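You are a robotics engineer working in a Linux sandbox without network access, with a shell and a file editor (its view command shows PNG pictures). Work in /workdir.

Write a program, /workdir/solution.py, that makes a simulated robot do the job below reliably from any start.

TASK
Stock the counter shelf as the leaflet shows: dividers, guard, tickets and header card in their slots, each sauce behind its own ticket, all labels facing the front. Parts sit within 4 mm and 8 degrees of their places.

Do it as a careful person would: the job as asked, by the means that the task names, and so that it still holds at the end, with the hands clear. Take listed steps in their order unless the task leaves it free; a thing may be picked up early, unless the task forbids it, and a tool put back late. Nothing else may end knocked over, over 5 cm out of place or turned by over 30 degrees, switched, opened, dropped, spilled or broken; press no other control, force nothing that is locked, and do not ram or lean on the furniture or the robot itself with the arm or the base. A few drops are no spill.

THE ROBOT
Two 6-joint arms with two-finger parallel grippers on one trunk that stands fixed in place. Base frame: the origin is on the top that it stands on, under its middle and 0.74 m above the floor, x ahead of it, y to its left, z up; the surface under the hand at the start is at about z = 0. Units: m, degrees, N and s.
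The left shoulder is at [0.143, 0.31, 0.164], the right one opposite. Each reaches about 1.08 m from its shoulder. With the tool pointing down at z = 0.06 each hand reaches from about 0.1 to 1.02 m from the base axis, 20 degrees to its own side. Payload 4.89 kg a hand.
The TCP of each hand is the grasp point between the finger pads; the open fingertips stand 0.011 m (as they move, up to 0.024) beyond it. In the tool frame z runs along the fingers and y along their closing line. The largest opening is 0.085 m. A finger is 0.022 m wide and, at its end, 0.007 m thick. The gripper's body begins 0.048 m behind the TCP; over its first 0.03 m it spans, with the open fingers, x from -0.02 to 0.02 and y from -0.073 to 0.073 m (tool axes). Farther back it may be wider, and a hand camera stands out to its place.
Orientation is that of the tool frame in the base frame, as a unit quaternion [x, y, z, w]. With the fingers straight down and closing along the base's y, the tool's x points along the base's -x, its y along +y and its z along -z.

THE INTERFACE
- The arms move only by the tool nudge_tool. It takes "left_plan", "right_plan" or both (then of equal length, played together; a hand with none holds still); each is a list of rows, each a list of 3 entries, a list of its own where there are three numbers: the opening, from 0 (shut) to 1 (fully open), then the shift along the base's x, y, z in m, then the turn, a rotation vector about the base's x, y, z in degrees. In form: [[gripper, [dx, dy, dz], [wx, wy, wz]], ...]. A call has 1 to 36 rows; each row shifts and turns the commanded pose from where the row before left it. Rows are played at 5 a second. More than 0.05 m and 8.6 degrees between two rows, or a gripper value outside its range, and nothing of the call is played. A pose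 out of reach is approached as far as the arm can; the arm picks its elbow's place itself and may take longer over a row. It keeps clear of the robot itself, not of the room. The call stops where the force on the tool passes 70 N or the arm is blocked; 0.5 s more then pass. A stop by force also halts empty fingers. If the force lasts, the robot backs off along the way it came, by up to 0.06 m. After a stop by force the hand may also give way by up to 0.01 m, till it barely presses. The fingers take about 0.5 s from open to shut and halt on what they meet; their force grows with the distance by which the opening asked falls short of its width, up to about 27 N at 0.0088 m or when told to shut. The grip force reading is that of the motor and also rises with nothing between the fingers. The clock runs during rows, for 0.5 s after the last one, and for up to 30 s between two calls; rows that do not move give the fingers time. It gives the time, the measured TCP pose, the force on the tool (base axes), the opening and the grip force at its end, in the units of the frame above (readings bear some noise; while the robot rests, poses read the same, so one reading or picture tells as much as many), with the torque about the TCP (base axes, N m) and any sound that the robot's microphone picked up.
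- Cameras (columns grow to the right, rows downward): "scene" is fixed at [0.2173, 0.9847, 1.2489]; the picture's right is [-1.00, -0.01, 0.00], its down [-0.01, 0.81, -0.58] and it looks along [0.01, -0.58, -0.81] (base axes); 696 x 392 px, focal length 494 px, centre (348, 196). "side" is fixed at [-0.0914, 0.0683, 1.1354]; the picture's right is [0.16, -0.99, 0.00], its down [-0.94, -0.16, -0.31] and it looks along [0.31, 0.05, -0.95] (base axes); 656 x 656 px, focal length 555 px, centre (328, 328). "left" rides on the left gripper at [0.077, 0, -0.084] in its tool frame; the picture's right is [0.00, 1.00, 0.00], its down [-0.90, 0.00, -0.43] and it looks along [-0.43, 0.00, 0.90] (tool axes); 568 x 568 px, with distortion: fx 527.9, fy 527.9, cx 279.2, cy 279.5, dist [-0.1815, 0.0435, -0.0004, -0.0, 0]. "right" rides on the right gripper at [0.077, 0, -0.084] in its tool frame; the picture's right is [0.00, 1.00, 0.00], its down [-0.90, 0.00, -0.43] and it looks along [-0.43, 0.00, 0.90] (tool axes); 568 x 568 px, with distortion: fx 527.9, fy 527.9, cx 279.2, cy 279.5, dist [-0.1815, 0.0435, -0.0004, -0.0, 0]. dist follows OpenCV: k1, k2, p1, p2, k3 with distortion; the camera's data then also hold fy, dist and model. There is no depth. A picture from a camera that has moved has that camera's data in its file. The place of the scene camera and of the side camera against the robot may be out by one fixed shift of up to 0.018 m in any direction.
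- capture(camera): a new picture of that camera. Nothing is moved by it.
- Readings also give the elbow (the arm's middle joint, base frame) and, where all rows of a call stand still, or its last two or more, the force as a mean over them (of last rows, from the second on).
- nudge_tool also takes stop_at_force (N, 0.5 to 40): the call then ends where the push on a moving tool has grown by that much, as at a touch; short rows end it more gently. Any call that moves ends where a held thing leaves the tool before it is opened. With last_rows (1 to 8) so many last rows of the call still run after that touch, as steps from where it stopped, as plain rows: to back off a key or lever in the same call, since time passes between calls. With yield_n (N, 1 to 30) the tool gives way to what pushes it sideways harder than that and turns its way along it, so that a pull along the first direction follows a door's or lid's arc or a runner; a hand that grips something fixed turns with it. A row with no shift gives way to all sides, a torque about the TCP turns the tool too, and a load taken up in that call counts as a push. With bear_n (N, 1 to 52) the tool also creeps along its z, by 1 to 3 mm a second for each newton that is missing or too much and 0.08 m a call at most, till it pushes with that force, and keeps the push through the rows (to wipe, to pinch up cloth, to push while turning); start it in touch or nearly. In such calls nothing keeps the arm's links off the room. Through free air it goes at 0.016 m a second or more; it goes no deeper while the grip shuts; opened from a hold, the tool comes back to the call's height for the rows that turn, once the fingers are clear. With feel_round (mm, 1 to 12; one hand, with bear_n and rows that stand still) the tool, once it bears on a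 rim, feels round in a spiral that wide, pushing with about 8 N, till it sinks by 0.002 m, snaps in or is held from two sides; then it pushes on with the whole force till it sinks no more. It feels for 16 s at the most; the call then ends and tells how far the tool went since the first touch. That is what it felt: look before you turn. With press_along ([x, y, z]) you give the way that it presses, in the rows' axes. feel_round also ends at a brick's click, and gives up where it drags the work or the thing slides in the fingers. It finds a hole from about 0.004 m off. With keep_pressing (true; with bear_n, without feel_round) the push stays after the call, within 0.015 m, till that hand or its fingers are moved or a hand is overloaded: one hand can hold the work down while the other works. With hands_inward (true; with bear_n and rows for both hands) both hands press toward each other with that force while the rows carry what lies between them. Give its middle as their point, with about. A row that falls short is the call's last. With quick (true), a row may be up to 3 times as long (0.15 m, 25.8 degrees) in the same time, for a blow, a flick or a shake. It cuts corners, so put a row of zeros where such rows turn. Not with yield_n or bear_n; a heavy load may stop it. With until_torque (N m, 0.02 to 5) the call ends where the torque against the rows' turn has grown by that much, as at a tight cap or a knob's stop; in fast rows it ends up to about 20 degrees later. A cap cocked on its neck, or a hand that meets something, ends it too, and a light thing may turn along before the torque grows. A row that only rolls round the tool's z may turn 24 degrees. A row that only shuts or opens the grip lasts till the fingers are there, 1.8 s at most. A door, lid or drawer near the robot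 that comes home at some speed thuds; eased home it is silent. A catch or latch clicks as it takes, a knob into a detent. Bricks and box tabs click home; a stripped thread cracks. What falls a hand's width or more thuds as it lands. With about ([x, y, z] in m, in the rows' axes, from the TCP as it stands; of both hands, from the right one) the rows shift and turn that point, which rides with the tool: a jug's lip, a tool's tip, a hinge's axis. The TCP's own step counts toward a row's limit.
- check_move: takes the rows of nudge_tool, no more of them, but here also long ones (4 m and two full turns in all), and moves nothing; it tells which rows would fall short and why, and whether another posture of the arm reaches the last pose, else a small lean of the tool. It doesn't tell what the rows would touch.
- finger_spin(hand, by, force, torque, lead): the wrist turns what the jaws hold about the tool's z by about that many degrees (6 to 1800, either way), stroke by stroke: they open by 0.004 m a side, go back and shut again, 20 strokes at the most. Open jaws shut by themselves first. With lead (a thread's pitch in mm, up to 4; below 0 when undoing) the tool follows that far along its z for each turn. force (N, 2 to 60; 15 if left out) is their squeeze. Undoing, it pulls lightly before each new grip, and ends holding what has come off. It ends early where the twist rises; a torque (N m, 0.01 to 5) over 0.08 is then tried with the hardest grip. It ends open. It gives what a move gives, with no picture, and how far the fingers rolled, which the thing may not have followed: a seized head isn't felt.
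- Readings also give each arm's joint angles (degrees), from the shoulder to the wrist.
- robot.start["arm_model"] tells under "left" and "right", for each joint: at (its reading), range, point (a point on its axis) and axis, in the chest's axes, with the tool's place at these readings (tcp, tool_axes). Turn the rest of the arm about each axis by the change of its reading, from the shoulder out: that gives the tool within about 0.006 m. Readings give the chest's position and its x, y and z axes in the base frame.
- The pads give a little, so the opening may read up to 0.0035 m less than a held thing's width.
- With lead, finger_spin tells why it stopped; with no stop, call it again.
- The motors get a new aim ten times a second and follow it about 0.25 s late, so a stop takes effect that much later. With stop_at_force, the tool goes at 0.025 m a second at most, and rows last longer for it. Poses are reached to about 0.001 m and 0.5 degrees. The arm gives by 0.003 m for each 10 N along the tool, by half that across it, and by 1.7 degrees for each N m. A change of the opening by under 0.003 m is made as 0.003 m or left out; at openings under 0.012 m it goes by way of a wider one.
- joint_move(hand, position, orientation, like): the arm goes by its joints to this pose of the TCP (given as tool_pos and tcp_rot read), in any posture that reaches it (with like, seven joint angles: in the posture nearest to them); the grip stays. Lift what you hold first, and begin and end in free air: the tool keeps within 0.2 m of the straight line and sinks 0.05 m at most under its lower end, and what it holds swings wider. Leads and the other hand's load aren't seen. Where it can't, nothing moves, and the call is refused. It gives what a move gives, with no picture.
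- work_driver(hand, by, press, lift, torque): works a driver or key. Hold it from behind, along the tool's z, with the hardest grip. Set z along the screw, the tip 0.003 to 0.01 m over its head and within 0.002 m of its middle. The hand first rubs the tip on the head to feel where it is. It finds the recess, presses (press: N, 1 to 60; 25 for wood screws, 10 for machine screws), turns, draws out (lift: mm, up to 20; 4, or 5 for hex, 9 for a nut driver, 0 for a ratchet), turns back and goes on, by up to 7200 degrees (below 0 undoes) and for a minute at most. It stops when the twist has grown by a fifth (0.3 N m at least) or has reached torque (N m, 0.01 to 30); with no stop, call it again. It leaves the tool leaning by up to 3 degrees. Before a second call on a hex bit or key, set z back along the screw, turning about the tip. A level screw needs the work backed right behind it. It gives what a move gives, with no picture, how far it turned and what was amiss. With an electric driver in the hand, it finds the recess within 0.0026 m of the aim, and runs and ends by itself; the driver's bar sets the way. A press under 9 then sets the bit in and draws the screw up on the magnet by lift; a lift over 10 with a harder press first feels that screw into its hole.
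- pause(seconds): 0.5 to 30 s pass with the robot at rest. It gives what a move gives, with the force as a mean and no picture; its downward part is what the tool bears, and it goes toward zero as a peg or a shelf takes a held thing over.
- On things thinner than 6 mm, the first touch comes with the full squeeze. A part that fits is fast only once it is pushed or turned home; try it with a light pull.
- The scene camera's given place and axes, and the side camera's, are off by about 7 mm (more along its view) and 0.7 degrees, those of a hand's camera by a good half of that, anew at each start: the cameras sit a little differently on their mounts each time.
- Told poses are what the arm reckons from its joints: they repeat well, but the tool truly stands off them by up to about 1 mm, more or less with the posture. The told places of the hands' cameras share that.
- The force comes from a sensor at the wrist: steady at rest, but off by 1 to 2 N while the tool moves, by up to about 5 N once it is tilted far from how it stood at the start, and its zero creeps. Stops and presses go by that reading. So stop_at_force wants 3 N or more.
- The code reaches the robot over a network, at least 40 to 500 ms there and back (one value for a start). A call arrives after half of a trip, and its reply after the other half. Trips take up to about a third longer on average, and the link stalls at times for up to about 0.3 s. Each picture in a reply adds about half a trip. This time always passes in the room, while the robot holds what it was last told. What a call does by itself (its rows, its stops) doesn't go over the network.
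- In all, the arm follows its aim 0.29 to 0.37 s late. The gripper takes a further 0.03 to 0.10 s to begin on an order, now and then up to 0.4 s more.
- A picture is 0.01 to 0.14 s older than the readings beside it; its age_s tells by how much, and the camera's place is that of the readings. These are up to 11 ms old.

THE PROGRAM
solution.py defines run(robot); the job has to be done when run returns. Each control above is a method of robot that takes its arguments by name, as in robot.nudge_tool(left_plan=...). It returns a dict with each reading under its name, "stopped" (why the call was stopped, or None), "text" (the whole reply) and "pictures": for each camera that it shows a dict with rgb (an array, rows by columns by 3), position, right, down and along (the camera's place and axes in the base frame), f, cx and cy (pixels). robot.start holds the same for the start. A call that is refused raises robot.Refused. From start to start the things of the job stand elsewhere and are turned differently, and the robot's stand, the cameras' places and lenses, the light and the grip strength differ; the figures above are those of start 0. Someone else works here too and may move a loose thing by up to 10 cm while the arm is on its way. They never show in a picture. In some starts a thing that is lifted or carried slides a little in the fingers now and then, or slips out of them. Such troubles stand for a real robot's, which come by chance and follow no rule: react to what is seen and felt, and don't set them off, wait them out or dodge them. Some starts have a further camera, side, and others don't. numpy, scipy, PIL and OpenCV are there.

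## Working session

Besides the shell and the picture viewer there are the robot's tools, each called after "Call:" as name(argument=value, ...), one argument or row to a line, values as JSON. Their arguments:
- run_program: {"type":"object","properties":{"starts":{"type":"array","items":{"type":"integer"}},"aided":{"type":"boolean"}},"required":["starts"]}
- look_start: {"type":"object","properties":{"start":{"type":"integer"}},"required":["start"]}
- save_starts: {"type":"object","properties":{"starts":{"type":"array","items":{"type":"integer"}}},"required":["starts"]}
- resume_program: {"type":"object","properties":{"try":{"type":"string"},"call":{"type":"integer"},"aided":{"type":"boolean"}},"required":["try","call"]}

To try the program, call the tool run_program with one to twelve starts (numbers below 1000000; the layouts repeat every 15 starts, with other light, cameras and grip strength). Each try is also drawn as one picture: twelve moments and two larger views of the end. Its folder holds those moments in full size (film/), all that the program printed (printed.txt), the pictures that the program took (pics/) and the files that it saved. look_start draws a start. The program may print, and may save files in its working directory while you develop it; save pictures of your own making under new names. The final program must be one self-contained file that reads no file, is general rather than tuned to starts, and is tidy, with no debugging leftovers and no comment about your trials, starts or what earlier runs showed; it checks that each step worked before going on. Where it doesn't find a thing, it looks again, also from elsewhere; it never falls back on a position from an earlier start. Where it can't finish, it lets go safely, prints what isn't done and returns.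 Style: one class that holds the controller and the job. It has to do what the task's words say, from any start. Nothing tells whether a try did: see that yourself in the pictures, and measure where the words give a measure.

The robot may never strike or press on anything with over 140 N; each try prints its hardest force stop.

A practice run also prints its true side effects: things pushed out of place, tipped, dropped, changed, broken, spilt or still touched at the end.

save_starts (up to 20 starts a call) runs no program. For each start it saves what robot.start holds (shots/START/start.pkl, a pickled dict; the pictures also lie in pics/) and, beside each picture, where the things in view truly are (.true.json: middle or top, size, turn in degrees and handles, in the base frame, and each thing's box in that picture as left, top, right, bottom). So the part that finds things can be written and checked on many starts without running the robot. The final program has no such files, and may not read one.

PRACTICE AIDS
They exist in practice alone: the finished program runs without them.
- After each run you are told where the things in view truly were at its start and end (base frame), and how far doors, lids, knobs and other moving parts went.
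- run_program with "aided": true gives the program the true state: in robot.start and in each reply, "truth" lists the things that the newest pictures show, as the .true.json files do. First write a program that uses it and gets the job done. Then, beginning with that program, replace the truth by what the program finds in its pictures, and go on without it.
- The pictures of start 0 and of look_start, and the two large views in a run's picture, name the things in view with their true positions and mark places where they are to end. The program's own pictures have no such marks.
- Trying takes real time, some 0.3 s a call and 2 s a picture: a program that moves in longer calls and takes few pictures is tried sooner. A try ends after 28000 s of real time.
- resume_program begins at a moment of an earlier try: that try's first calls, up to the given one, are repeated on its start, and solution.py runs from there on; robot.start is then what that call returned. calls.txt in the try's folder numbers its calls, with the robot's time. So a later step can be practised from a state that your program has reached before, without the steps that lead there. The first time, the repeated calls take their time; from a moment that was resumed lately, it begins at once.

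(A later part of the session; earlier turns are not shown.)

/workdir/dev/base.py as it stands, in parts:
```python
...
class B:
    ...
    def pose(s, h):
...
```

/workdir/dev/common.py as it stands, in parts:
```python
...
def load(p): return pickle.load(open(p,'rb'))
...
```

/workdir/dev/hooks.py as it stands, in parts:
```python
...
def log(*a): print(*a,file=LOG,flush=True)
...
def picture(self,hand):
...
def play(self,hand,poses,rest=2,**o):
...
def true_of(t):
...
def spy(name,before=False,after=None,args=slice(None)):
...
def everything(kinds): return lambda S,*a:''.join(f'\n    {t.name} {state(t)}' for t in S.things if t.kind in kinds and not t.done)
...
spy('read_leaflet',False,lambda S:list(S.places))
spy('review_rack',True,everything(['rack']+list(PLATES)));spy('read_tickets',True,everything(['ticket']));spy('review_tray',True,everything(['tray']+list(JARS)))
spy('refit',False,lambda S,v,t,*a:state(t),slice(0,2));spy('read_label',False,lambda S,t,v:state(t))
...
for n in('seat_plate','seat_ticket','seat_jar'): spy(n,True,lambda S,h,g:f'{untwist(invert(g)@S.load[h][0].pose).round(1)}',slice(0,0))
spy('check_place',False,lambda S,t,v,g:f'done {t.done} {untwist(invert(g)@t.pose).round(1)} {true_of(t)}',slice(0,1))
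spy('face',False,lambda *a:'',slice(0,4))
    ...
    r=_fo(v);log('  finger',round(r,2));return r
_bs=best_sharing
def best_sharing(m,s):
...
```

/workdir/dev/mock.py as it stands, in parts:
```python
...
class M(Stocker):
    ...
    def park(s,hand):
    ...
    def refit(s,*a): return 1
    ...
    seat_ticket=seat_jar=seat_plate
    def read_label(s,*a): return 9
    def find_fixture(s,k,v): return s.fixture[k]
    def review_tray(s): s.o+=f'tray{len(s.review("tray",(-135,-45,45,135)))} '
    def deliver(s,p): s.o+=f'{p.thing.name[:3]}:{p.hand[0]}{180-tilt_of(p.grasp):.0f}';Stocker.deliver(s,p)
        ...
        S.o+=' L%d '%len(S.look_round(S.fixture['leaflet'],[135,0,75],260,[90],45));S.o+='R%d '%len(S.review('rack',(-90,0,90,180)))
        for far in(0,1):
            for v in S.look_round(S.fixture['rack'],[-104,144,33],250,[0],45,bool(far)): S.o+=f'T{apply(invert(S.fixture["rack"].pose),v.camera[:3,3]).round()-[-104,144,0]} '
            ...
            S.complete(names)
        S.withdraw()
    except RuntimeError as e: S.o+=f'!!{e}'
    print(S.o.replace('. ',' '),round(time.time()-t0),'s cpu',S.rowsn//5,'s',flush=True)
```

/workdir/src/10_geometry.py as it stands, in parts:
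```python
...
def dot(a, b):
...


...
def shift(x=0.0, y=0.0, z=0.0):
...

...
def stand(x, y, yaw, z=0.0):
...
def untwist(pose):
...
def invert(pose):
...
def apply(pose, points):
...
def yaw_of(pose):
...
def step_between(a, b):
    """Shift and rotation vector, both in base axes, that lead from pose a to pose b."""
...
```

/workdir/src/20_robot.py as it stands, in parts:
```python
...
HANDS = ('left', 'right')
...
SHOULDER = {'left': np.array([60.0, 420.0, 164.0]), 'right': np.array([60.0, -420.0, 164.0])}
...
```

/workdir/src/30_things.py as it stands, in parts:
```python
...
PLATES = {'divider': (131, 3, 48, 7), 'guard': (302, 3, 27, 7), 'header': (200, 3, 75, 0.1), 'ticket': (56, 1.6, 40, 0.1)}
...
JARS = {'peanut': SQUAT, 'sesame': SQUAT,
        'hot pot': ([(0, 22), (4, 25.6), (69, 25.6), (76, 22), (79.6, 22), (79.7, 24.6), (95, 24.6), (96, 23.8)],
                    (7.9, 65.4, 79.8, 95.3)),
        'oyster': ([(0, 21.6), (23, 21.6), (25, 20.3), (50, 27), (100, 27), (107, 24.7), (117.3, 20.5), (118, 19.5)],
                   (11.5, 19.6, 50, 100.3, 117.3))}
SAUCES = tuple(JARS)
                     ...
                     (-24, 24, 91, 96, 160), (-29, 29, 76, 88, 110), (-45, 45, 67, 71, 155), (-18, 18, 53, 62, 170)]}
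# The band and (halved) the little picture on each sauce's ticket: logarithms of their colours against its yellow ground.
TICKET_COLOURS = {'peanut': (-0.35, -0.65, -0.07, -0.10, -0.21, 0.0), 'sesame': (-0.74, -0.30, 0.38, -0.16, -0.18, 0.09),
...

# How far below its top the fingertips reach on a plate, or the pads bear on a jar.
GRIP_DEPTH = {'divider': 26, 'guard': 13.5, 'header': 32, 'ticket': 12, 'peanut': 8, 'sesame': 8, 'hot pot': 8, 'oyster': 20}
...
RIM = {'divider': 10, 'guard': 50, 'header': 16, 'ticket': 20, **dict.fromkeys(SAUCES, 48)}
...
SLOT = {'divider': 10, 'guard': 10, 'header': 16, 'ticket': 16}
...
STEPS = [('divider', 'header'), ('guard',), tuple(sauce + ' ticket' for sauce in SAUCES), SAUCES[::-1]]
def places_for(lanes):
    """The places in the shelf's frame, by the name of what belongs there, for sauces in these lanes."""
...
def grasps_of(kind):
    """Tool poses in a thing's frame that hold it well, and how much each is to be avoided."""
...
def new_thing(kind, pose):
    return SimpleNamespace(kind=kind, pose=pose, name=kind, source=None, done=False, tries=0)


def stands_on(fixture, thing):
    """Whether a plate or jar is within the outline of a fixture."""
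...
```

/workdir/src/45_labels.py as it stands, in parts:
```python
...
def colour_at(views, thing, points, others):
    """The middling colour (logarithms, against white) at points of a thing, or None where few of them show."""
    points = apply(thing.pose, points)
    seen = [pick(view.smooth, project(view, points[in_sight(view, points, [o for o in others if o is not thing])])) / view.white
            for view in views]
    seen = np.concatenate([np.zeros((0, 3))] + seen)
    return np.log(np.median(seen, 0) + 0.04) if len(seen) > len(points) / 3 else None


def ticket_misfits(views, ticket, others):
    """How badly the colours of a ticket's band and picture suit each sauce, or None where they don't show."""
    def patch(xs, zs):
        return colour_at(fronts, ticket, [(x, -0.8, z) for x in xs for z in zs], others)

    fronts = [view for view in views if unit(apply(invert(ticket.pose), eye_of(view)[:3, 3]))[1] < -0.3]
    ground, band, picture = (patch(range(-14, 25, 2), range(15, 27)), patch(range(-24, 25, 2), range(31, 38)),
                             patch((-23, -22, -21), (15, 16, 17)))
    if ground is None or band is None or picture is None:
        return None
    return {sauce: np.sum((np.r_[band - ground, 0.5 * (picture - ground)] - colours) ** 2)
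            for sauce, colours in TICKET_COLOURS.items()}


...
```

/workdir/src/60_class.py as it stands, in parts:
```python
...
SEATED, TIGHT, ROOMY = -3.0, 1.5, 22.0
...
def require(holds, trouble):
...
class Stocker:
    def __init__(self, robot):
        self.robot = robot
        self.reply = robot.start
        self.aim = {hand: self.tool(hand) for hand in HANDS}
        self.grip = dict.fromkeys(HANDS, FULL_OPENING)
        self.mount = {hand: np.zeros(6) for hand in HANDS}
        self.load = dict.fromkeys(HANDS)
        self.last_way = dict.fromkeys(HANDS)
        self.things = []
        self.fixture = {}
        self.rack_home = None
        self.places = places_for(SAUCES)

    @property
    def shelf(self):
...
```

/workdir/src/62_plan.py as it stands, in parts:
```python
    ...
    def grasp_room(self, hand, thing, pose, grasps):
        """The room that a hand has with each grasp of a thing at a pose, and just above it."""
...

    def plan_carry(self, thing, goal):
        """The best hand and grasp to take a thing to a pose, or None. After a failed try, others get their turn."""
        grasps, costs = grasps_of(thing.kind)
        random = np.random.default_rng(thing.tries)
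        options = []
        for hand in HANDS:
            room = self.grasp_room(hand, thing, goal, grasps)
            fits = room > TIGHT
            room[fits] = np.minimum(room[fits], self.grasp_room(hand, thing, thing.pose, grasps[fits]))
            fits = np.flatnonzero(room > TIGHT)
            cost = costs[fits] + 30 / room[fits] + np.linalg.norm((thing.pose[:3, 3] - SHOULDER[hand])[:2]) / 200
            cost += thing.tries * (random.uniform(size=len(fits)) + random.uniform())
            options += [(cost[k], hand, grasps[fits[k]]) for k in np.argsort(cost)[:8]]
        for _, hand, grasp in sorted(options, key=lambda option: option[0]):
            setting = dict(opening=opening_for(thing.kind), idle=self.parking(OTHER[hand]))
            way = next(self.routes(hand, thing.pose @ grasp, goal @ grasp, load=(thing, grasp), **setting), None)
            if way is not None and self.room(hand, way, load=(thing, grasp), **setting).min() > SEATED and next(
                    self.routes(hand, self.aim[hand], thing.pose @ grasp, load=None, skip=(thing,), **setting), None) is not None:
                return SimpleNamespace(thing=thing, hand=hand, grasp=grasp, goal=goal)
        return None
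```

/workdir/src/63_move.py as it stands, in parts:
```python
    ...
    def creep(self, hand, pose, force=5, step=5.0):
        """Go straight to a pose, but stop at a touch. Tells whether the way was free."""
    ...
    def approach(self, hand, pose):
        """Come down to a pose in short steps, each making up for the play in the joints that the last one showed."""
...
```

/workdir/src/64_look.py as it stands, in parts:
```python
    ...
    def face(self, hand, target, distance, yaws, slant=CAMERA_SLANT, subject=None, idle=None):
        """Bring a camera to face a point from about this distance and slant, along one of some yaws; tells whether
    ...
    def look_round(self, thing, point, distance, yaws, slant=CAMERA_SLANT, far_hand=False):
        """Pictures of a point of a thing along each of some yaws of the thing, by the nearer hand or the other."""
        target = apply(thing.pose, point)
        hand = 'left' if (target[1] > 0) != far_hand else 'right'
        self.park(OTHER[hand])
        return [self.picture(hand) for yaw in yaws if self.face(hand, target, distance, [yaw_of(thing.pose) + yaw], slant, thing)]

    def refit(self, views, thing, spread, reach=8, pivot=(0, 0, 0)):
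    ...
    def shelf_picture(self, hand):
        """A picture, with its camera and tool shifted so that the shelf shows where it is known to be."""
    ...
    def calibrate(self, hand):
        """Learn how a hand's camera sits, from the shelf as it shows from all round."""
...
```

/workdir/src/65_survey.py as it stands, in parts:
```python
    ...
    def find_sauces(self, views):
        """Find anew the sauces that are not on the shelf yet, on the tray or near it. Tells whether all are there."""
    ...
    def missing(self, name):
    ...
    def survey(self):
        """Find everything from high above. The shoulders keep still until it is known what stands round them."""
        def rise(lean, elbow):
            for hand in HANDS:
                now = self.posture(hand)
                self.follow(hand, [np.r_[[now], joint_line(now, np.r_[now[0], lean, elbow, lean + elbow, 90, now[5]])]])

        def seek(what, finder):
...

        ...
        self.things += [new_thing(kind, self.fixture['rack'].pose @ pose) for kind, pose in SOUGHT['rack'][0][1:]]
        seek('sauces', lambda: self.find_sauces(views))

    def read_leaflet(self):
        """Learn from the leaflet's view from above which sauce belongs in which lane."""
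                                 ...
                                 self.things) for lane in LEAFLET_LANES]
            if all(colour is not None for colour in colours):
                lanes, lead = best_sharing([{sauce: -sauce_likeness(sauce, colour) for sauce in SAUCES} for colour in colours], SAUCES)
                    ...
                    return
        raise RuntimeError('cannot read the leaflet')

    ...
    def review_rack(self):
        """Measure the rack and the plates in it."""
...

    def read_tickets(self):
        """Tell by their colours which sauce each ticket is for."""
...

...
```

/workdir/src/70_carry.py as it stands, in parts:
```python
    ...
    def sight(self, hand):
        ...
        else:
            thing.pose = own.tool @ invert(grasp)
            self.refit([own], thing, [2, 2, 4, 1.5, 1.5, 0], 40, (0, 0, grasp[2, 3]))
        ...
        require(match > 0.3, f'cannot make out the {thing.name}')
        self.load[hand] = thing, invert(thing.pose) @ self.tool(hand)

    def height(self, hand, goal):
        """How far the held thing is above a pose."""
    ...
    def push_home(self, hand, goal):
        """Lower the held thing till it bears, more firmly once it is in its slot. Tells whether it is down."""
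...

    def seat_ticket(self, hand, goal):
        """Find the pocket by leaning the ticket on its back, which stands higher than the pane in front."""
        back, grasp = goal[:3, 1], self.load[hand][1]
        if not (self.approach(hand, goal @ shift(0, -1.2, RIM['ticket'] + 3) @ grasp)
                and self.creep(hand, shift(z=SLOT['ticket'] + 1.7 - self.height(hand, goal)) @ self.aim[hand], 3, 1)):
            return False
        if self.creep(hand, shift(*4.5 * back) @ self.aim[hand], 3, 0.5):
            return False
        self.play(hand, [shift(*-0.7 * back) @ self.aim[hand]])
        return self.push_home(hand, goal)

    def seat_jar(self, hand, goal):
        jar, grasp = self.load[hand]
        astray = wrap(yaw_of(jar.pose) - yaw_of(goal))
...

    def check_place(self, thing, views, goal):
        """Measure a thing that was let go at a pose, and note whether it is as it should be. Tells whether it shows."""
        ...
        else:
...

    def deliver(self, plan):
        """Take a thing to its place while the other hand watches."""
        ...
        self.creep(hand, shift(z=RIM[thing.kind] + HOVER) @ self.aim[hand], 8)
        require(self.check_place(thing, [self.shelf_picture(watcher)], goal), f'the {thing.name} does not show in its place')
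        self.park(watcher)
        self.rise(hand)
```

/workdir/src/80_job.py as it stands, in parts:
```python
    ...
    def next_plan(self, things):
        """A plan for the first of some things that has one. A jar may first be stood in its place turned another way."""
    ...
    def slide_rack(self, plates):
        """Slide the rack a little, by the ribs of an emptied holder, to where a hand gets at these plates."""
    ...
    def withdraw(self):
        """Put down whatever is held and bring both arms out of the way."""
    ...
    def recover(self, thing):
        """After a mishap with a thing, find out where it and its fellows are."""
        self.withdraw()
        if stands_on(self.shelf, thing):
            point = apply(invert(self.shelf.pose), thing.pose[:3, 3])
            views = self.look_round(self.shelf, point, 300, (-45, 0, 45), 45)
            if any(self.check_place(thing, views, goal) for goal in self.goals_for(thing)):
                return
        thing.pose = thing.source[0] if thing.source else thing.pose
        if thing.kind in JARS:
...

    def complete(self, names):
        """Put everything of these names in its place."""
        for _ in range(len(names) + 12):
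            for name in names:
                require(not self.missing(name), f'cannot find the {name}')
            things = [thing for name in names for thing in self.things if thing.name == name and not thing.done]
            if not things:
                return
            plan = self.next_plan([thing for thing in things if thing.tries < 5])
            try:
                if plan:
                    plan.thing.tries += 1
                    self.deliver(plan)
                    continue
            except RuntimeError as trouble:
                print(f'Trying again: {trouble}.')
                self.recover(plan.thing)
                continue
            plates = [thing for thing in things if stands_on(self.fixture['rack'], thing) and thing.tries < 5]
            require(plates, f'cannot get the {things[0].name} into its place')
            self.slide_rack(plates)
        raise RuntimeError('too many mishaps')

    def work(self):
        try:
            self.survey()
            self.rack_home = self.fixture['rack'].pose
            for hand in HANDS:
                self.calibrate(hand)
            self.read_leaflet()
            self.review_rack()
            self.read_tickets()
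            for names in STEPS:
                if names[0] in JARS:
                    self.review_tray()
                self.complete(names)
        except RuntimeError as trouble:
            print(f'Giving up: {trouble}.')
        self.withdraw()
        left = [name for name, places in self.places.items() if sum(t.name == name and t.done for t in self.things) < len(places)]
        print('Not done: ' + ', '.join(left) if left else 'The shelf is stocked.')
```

```bash
cd /workdir; python3 - <<'E'
def edit(p,*pairs):
    s=open(p).read()
    for a,b in pairs:
        if isinstance(a,tuple):
            i=s.index(a[0]);j=s.index(a[1],i) if a[1] else len(s);s=s[:i]+b+s[j:]
        else:
            assert s.count(a)==1,(p,a,s.count(a));s=s.replace(a,b)
    open(p,'w').write(s)
open('dev/ed.py','w').write('''def edit(p,*pairs):
    p='/workdir/'+(p if '/' in p else 'src/'+p);s=open(p).read()
    for a,b in pairs:
        if isinstance(a,tuple):
            i=s.index(a[0]);j=s.index(a[1],i) if a[1] else len(s);s=s[:i]+b+s[j:]
        else:
            assert s.count(a)==1,(p,a,s.count(a));s=s.replace(a,b)
    open(p,'w').write(s)
''')
edit('src/30_things.py',(("# The band and (halved)","# How far below its top"),"""# Patches of a ticket (x, z): its yellow ground, its band, and the top and the body of its little picture.
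TICKET_PATCHES = [((-26, -12, -11, 26), range(3, 23, 2)), ((-26, -24, -22, -20, 20, 22, 24, 26), (32, 34, 36)),
                  ((-21, -19, -17), (18, 19, 20)), ((-21, -19, -17), (8, 9, 10))]
# The colours of the last three on each sauce's ticket, as logarithms against the ground.
TICKET_COLOURS = {'peanut': [(-0.45, -0.77, -0.08), (-0.05, -0.04, 0.73), (-0.42, -0.72, -0.04)],
                  'sesame': [(-0.94, -0.47, 0.39), (-0.83, -0.45, 0.36), (-0.84, -0.3, 0.52)],
                  'hot pot': [(-0.35, -0.92, -0.15), (-0.27, -0.77, -0.06), (0.04, 0.06, 0.9)],
                  'oyster': [(-1.1, -0.82, 0.48), (-0.06, -0.05, 0.76), (-0.94, -0.93, 0.02)]}

"""),
("source=None, done=False, tries=0)","source=None, done=False)"))
edit('src/45_labels.py',
("return np.log(np.median(seen, 0) + 0.04) if len(seen) > len(points) / 3 else None","return np.log(np.median(seen, 0) + 0.04) if len(seen) > len(points) / 4 else None"),
(("def ticket_misfits",None),'''def ticket_sauce(view, ticket, others):
    """The sauce that a ticket is for, or None where its colours don't tell."""
    colours = [colour_at([view], ticket, [(x, -0.8, z) for x, z in product(*patch)], others) for patch in TICKET_PATCHES]
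    if any(colour is None for colour in colours):
        return None
    misfits = sorted((np.sum((colours[1:] - colours[0] - known) ** 2), sauce) for sauce, known in TICKET_COLOURS.items())
    return misfits[0][1] if misfits[0][0] < 0.7 * misfits[1][0] else None


def lane_order(colours):
    """The sauces whose tops have these colours, or None where another order would suit nearly as well."""
    orders = sorted((sum(map(sauce_likeness, order, colours)), order) for order in permutations(SAUCES))
    return orders[-1][1] if orders[-1][0] > orders[-2][0] + 0.8 else None
'''))
edit('src/60_class.py',("        self.rack_home = None\n","        self.rack_home = None\n        self.failures = []\n"))
edit('src/62_plan.py',(("    def plan_carry","        for _, hand, grasp in sorted"),'''    def plan_carry(self, thing, goal):
        """The best hand and grasp to take a thing to a pose, or None. What has failed before is shunned."""
        grasps, costs = grasps_of(thing.kind)
        options = []
        for hand in HANDS:
            room = self.grasp_room(hand, thing, goal, grasps)
            fits = room > TIGHT
            room[fits] = np.minimum(room[fits], self.grasp_room(hand, thing, thing.pose, grasps[fits]))
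            fits = np.flatnonzero(room > TIGHT)
            cost = costs[fits] + 30 / room[fits] + np.linalg.norm((thing.pose[:3, 3] - SHOULDER[hand])[:2]) / 200
            for failed in self.failures:
                if failed.thing.name == thing.name and failed.hand == hand:
                    unlike = np.linalg.norm((grasps[fits] - failed.grasp)[:, :3] * [1, 1, 1, 0.02], axis=(1, 2))
                    cost += 1.5 + 3 * np.exp(-4 * unlike ** 2)
            options += [(cost[k], hand, grasps[fits[k]]) for k in np.argsort(cost)[:8]]
'''))
edit('src/64_look.py',
("""        return [self.picture(hand) for yaw in yaws if self.face(hand, target, distance, [yaw_of(thing.pose) + yaw], slant, thing)]
""","""        shoot = self.shelf_picture if thing is self.shelf else self.picture
        return [shoot(hand) for yaw in yaws if self.face(hand, target, distance, [yaw_of(thing.pose) + yaw], slant, thing)]
"""))
edit('src/65_survey.py',
(("            if all(colour is not None for colour in colours):","        raise RuntimeError('cannot read the leaflet')"),"""            lanes = all(colour is not None for colour in colours) and lane_order(colours)
            if lanes:
                self.places = places_for(lanes)
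                return
"""),
(("    def read_tickets","    def read_label"),'''    def read_ticket(self, ticket, view):
        """Check that a ticket is the one that it was taken for; if not, it trades names with that one."""
        sauce = ticket_sauce(view, ticket, self.things)
        namesakes = [thing for thing in self.things if thing.name == f'{sauce} ticket' and not thing.done]
        require(namesakes, 'cannot read the ticket')
        ticket.name, namesakes[0].name = namesakes[0].name, ticket.name
        require(namesakes[0] is ticket, f'this is the {ticket.name}')

'''),
("""        seek('sauces', lambda: self.find_sauces(views))
""","""        # Which ticket is which is a guess until each is held up and read.
        for ticket, sauce in zip(self.things[-len(SAUCES):], SAUCES):
            ticket.name = sauce + ' ticket'
        self.rack_home = self.fixture['rack'].pose
        seek('sauces', lambda: self.find_sauces(views))
"""))
edit('src/70_carry.py',
(("            thing.pose = own.tool @ invert(grasp)","        self.load[hand] = thing, invert(thing.pose)"),'''            thing.pose, pivot = own.tool @ invert(grasp), (0, 0, grasp[2, 3])
            self.refit([own], thing, [2, 2, 4, 0.2, 0.2, 0], 40, pivot)
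            self.refit([own, side], thing, [1, 1, 1, 0.1, 0.1, 0], 12, pivot)
            if self.refit([side], thing, np.zeros(6), 0) < 0.4:
                self.refit([own, side], thing, [2, 2, 3, 4, 4, 0], 40, pivot)
            match = self.refit([side], thing, np.zeros(6), 0)
            self.read_label(thing, [own, side])
        require(match > 0.3, f'cannot make out the {thing.name}')
        if thing.kind == 'ticket':
            self.read_ticket(thing, side)
'''),
(("    def seat_ticket","    def seat_jar"),'''    def seat_ticket(self, hand, goal):
        """Find the pocket by leaning the ticket on its back, which stands higher than the pane in front."""
        back, grasp = goal[:3, 1], self.load[hand][1]
        if not (self.approach(hand, goal @ shift(0, -1.2, RIM['ticket'] + 3) @ grasp)
                and self.creep(hand, shift(z=SLOT['ticket'] + 1.7 - self.height(hand, goal)) @ self.aim[hand], 3, 1)):
            return False
        self.creep(hand, shift(*3.2 * back) @ self.aim[hand], 3, 0.5)
        if not self.creep(hand, shift(z=-7) @ self.aim[hand], 4, 1):
            return False
        self.play(hand, [shift(*-dot(back, (self.load[hand][0].pose - goal)[:3, 3]) * back) @ self.aim[hand]])
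        return self.push_home(hand, goal)

'''),
(("    def check_place","    def deliver"),'''    def check_place(self, thing, views):
        """Measure a thing that stands on the shelf, and note whether it is as it should be. Tells whether it shows."""
        place = min((self.shelf.pose @ place for place in self.places[thing.name]),
                    key=lambda place: np.linalg.norm((place - thing.pose)[:3, 3]))
        if thing.kind in PLATES:
            thing.pose = place
            match = self.refit(views, thing, [2, 0.3, 2, 1, 1.5, 0.2], 15)
        else:
            thing.pose = stand(*thing.pose[:2, 3], yaw_of(thing.pose), place[2, 3])
            match, stood = self.refit(views, thing, [2, 2, 0, 0, 0, 0], 25), thing.pose
            if self.read_label(thing, views) < 3:
                thing.pose = stood
        move, spin = step_between(place, thing.pose)
        thing.done = match > 0.5 and np.linalg.norm(move) < 3.2 and np.linalg.norm(spin) < 6
        return match > 0.5

    def inspect(self, things):
        """Measure things on the shelf from its front. Tells whether they all show."""
        self.withdraw()
        views = self.look_round(self.shelf, [-20, 0, 70], 330, (50, 0, -50), 42)
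        return all([self.check_place(thing, views) for thing in things])

'''),
("""        require(self.check_place(thing, [self.shelf_picture(watcher)], goal), f'the {thing.name} does not show in its place')
        self.park(watcher)
        self.rise(hand)
""","""        shows = self.check_place(thing, [self.shelf_picture(eye) for eye in (watcher, hand)[:1 + (thing.kind in JARS)]])
        self.park(watcher)
        self.rise(hand)
        require(shows or self.inspect([thing]), f'the {thing.name} does not show in its place')
"""))
edit('src/80_job.py',
(("        self.withdraw()\n        if stands_on(self.shelf","        thing.pose = thing.source"),"""        self.withdraw()
        if stands_on(self.shelf, thing) and self.inspect([thing]):
            return
"""),
(("    def complete",None),'''    def complete(self, names):
        """Put everything of these names in its place."""
        for _ in range(30):
            for name in names:
                require(not self.missing(name), f'cannot find the {name}')
            things = [thing for name in names for thing in self.things if thing.name == name and not thing.done]
            if not things:
                return
            hopeful = [thing for thing in things if sum(failed.thing.name == thing.name for failed in self.failures) < 6]
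            plan = self.next_plan(hopeful)
            if plan:
                try:
                    self.deliver(plan)
                except RuntimeError as trouble:
                    print(f'Trying again: {trouble}.')
                    self.recover(plan.thing)
                self.failures += [plan] * (not plan.thing.done)
            else:
                plates = [thing for thing in hopeful if stands_on(self.fixture['rack'], thing)]
                require(plates, f'cannot get the {things[0].name} into its place')
                self.slide_rack(plates)
        raise RuntimeError('too many mishaps')

    def work(self):
        try:
            self.survey()
            for hand in HANDS:
                self.calibrate(hand)
            self.read_leaflet()
            self.review_rack()
            for names in STEPS:
                if names[0] in JARS:
                    self.review_tray()
                self.complete(names)
            self.inspect([thing for thing in self.things if thing.done])
        except RuntimeError as trouble:
            print(f'Giving up: {trouble}.')
        self.withdraw()
        left = [name for name, places in self.places.items() if sum(t.name == name and t.done for t in self.things) < len(places)]
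        print('Not done: ' + ', '.join(left) if left else 'The shelf is stocked.')
'''))
edit('dev/hooks.py',
(";spy('read_tickets',True,everything(['ticket']))",";spy('inspect',True)"),
("spy('check_place',False,lambda S,t,v,g:f'done {t.done} {untwist(invert(g)@t.pose).round(1)} {true_of(t)}',slice(0,1))","spy('check_place',False,lambda S,t,v:f'done {t.done} {min((untwist(invert(S.shelf.pose@g)@t.pose).round(1) for g in S.places[t.name]),key=np.linalg.norm)} {true_of(t)}',slice(0,1))"),
(("_bs=best_sharing","def run"),"""_ts=ticket_sauce
def ticket_sauce(v,t,o):
    r=_ts(v,t,o);log('  reads',r);return r
"""))
edit('dev/mock.py',("    def read_label(s,*a): return 9\n","    def read_label(s,*a): return 9\n    def shelf_picture(s,h): return s.picture(h)\n"),
(("        for far in(0,1):","        for names in STEPS"),""),("        S.withdraw()\n","        S.o+=f'I{[apply(invert(S.shelf.pose),v.camera[:3,3]).round().tolist() for v in S.withdraw() or S.look_round(S.shelf,[-20,0,70],330,(50,0,-50),42)]}';S.withdraw()\n"))
E
(python3 dev/mock.py 0 5 > /tmp/o1 2>&1 &  python3 dev/mock.py 3 13 > /tmp/o2 2>&1; wait); cat /tmp/o1 /tmp/o2 | sed 's/([0-9,-]*)//g'; python3 dev/build.py dev/hooks.py
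```

```text
0: 55 L1 R4 div:r0 div:r0 div:r0 hea:r9 gua:l0 pea:r9 ses:l0 hot:r0 oys:r0 tray4 oys:l0 oys:l0 hot:r0 hot:l0 ses:l0 ses:l0 pea:l0 pea:l0 I[[-162.0, -169.0, 315.0], [-241.0, 0.0, 315.0], [-162.0, 169.0, 315.0]] 25 s cpu 1055 s
5: 55 L1 R4 div:r0 div:r0 div:r0 hea:r0 gua:r0 pea:l0 ses:r9 oys:l0 SLIDE[-1  -3.9 -8 ] hot:l0 tray4 oys:l0 oys:l0 hot:l10 hot:l0 ses:r0 ses:l0 pea:l0 pea:l0 I[[-162.0, -169.0, 315.0], [-241.0, 0.0, 315.0], [-162.0, 169.0, 315.0]] 18 s cpu 1113 s
3: 55 L1 R4 div:r0 div:r0 div:r0 hea:r0 gua:r0 pea:r0 ses:r0 hot:r0 oys:r0 tray4 oys:l0 oys:l0 hot:l10 hot:l0 ses:l0 ses:l0 pea:l0 pea:l0 I[[-162.0, -169.0, 315.0], [-241.0, 0.0, 315.0], [-162.0, 169.0, 315.0]] 15 s cpu 978 s
13: 55 L1 R4 div:r0 div:r0 div:r0 hea:r0 gua:r0 ses:l0 oys:l0 SLIDE[20  0  0.] pea:l0 hot:l9 tray4 oys:l0 oys:l0 hot:l10 hot:l0 ses:l20 ses:l0 pea:l0 pea:l10 I[[-162.0, -169.0, 315.0], [-241.0, -0.0, 315.0], [-162.0, 169.0, 315.0]] 14 s cpu 1085 s
```

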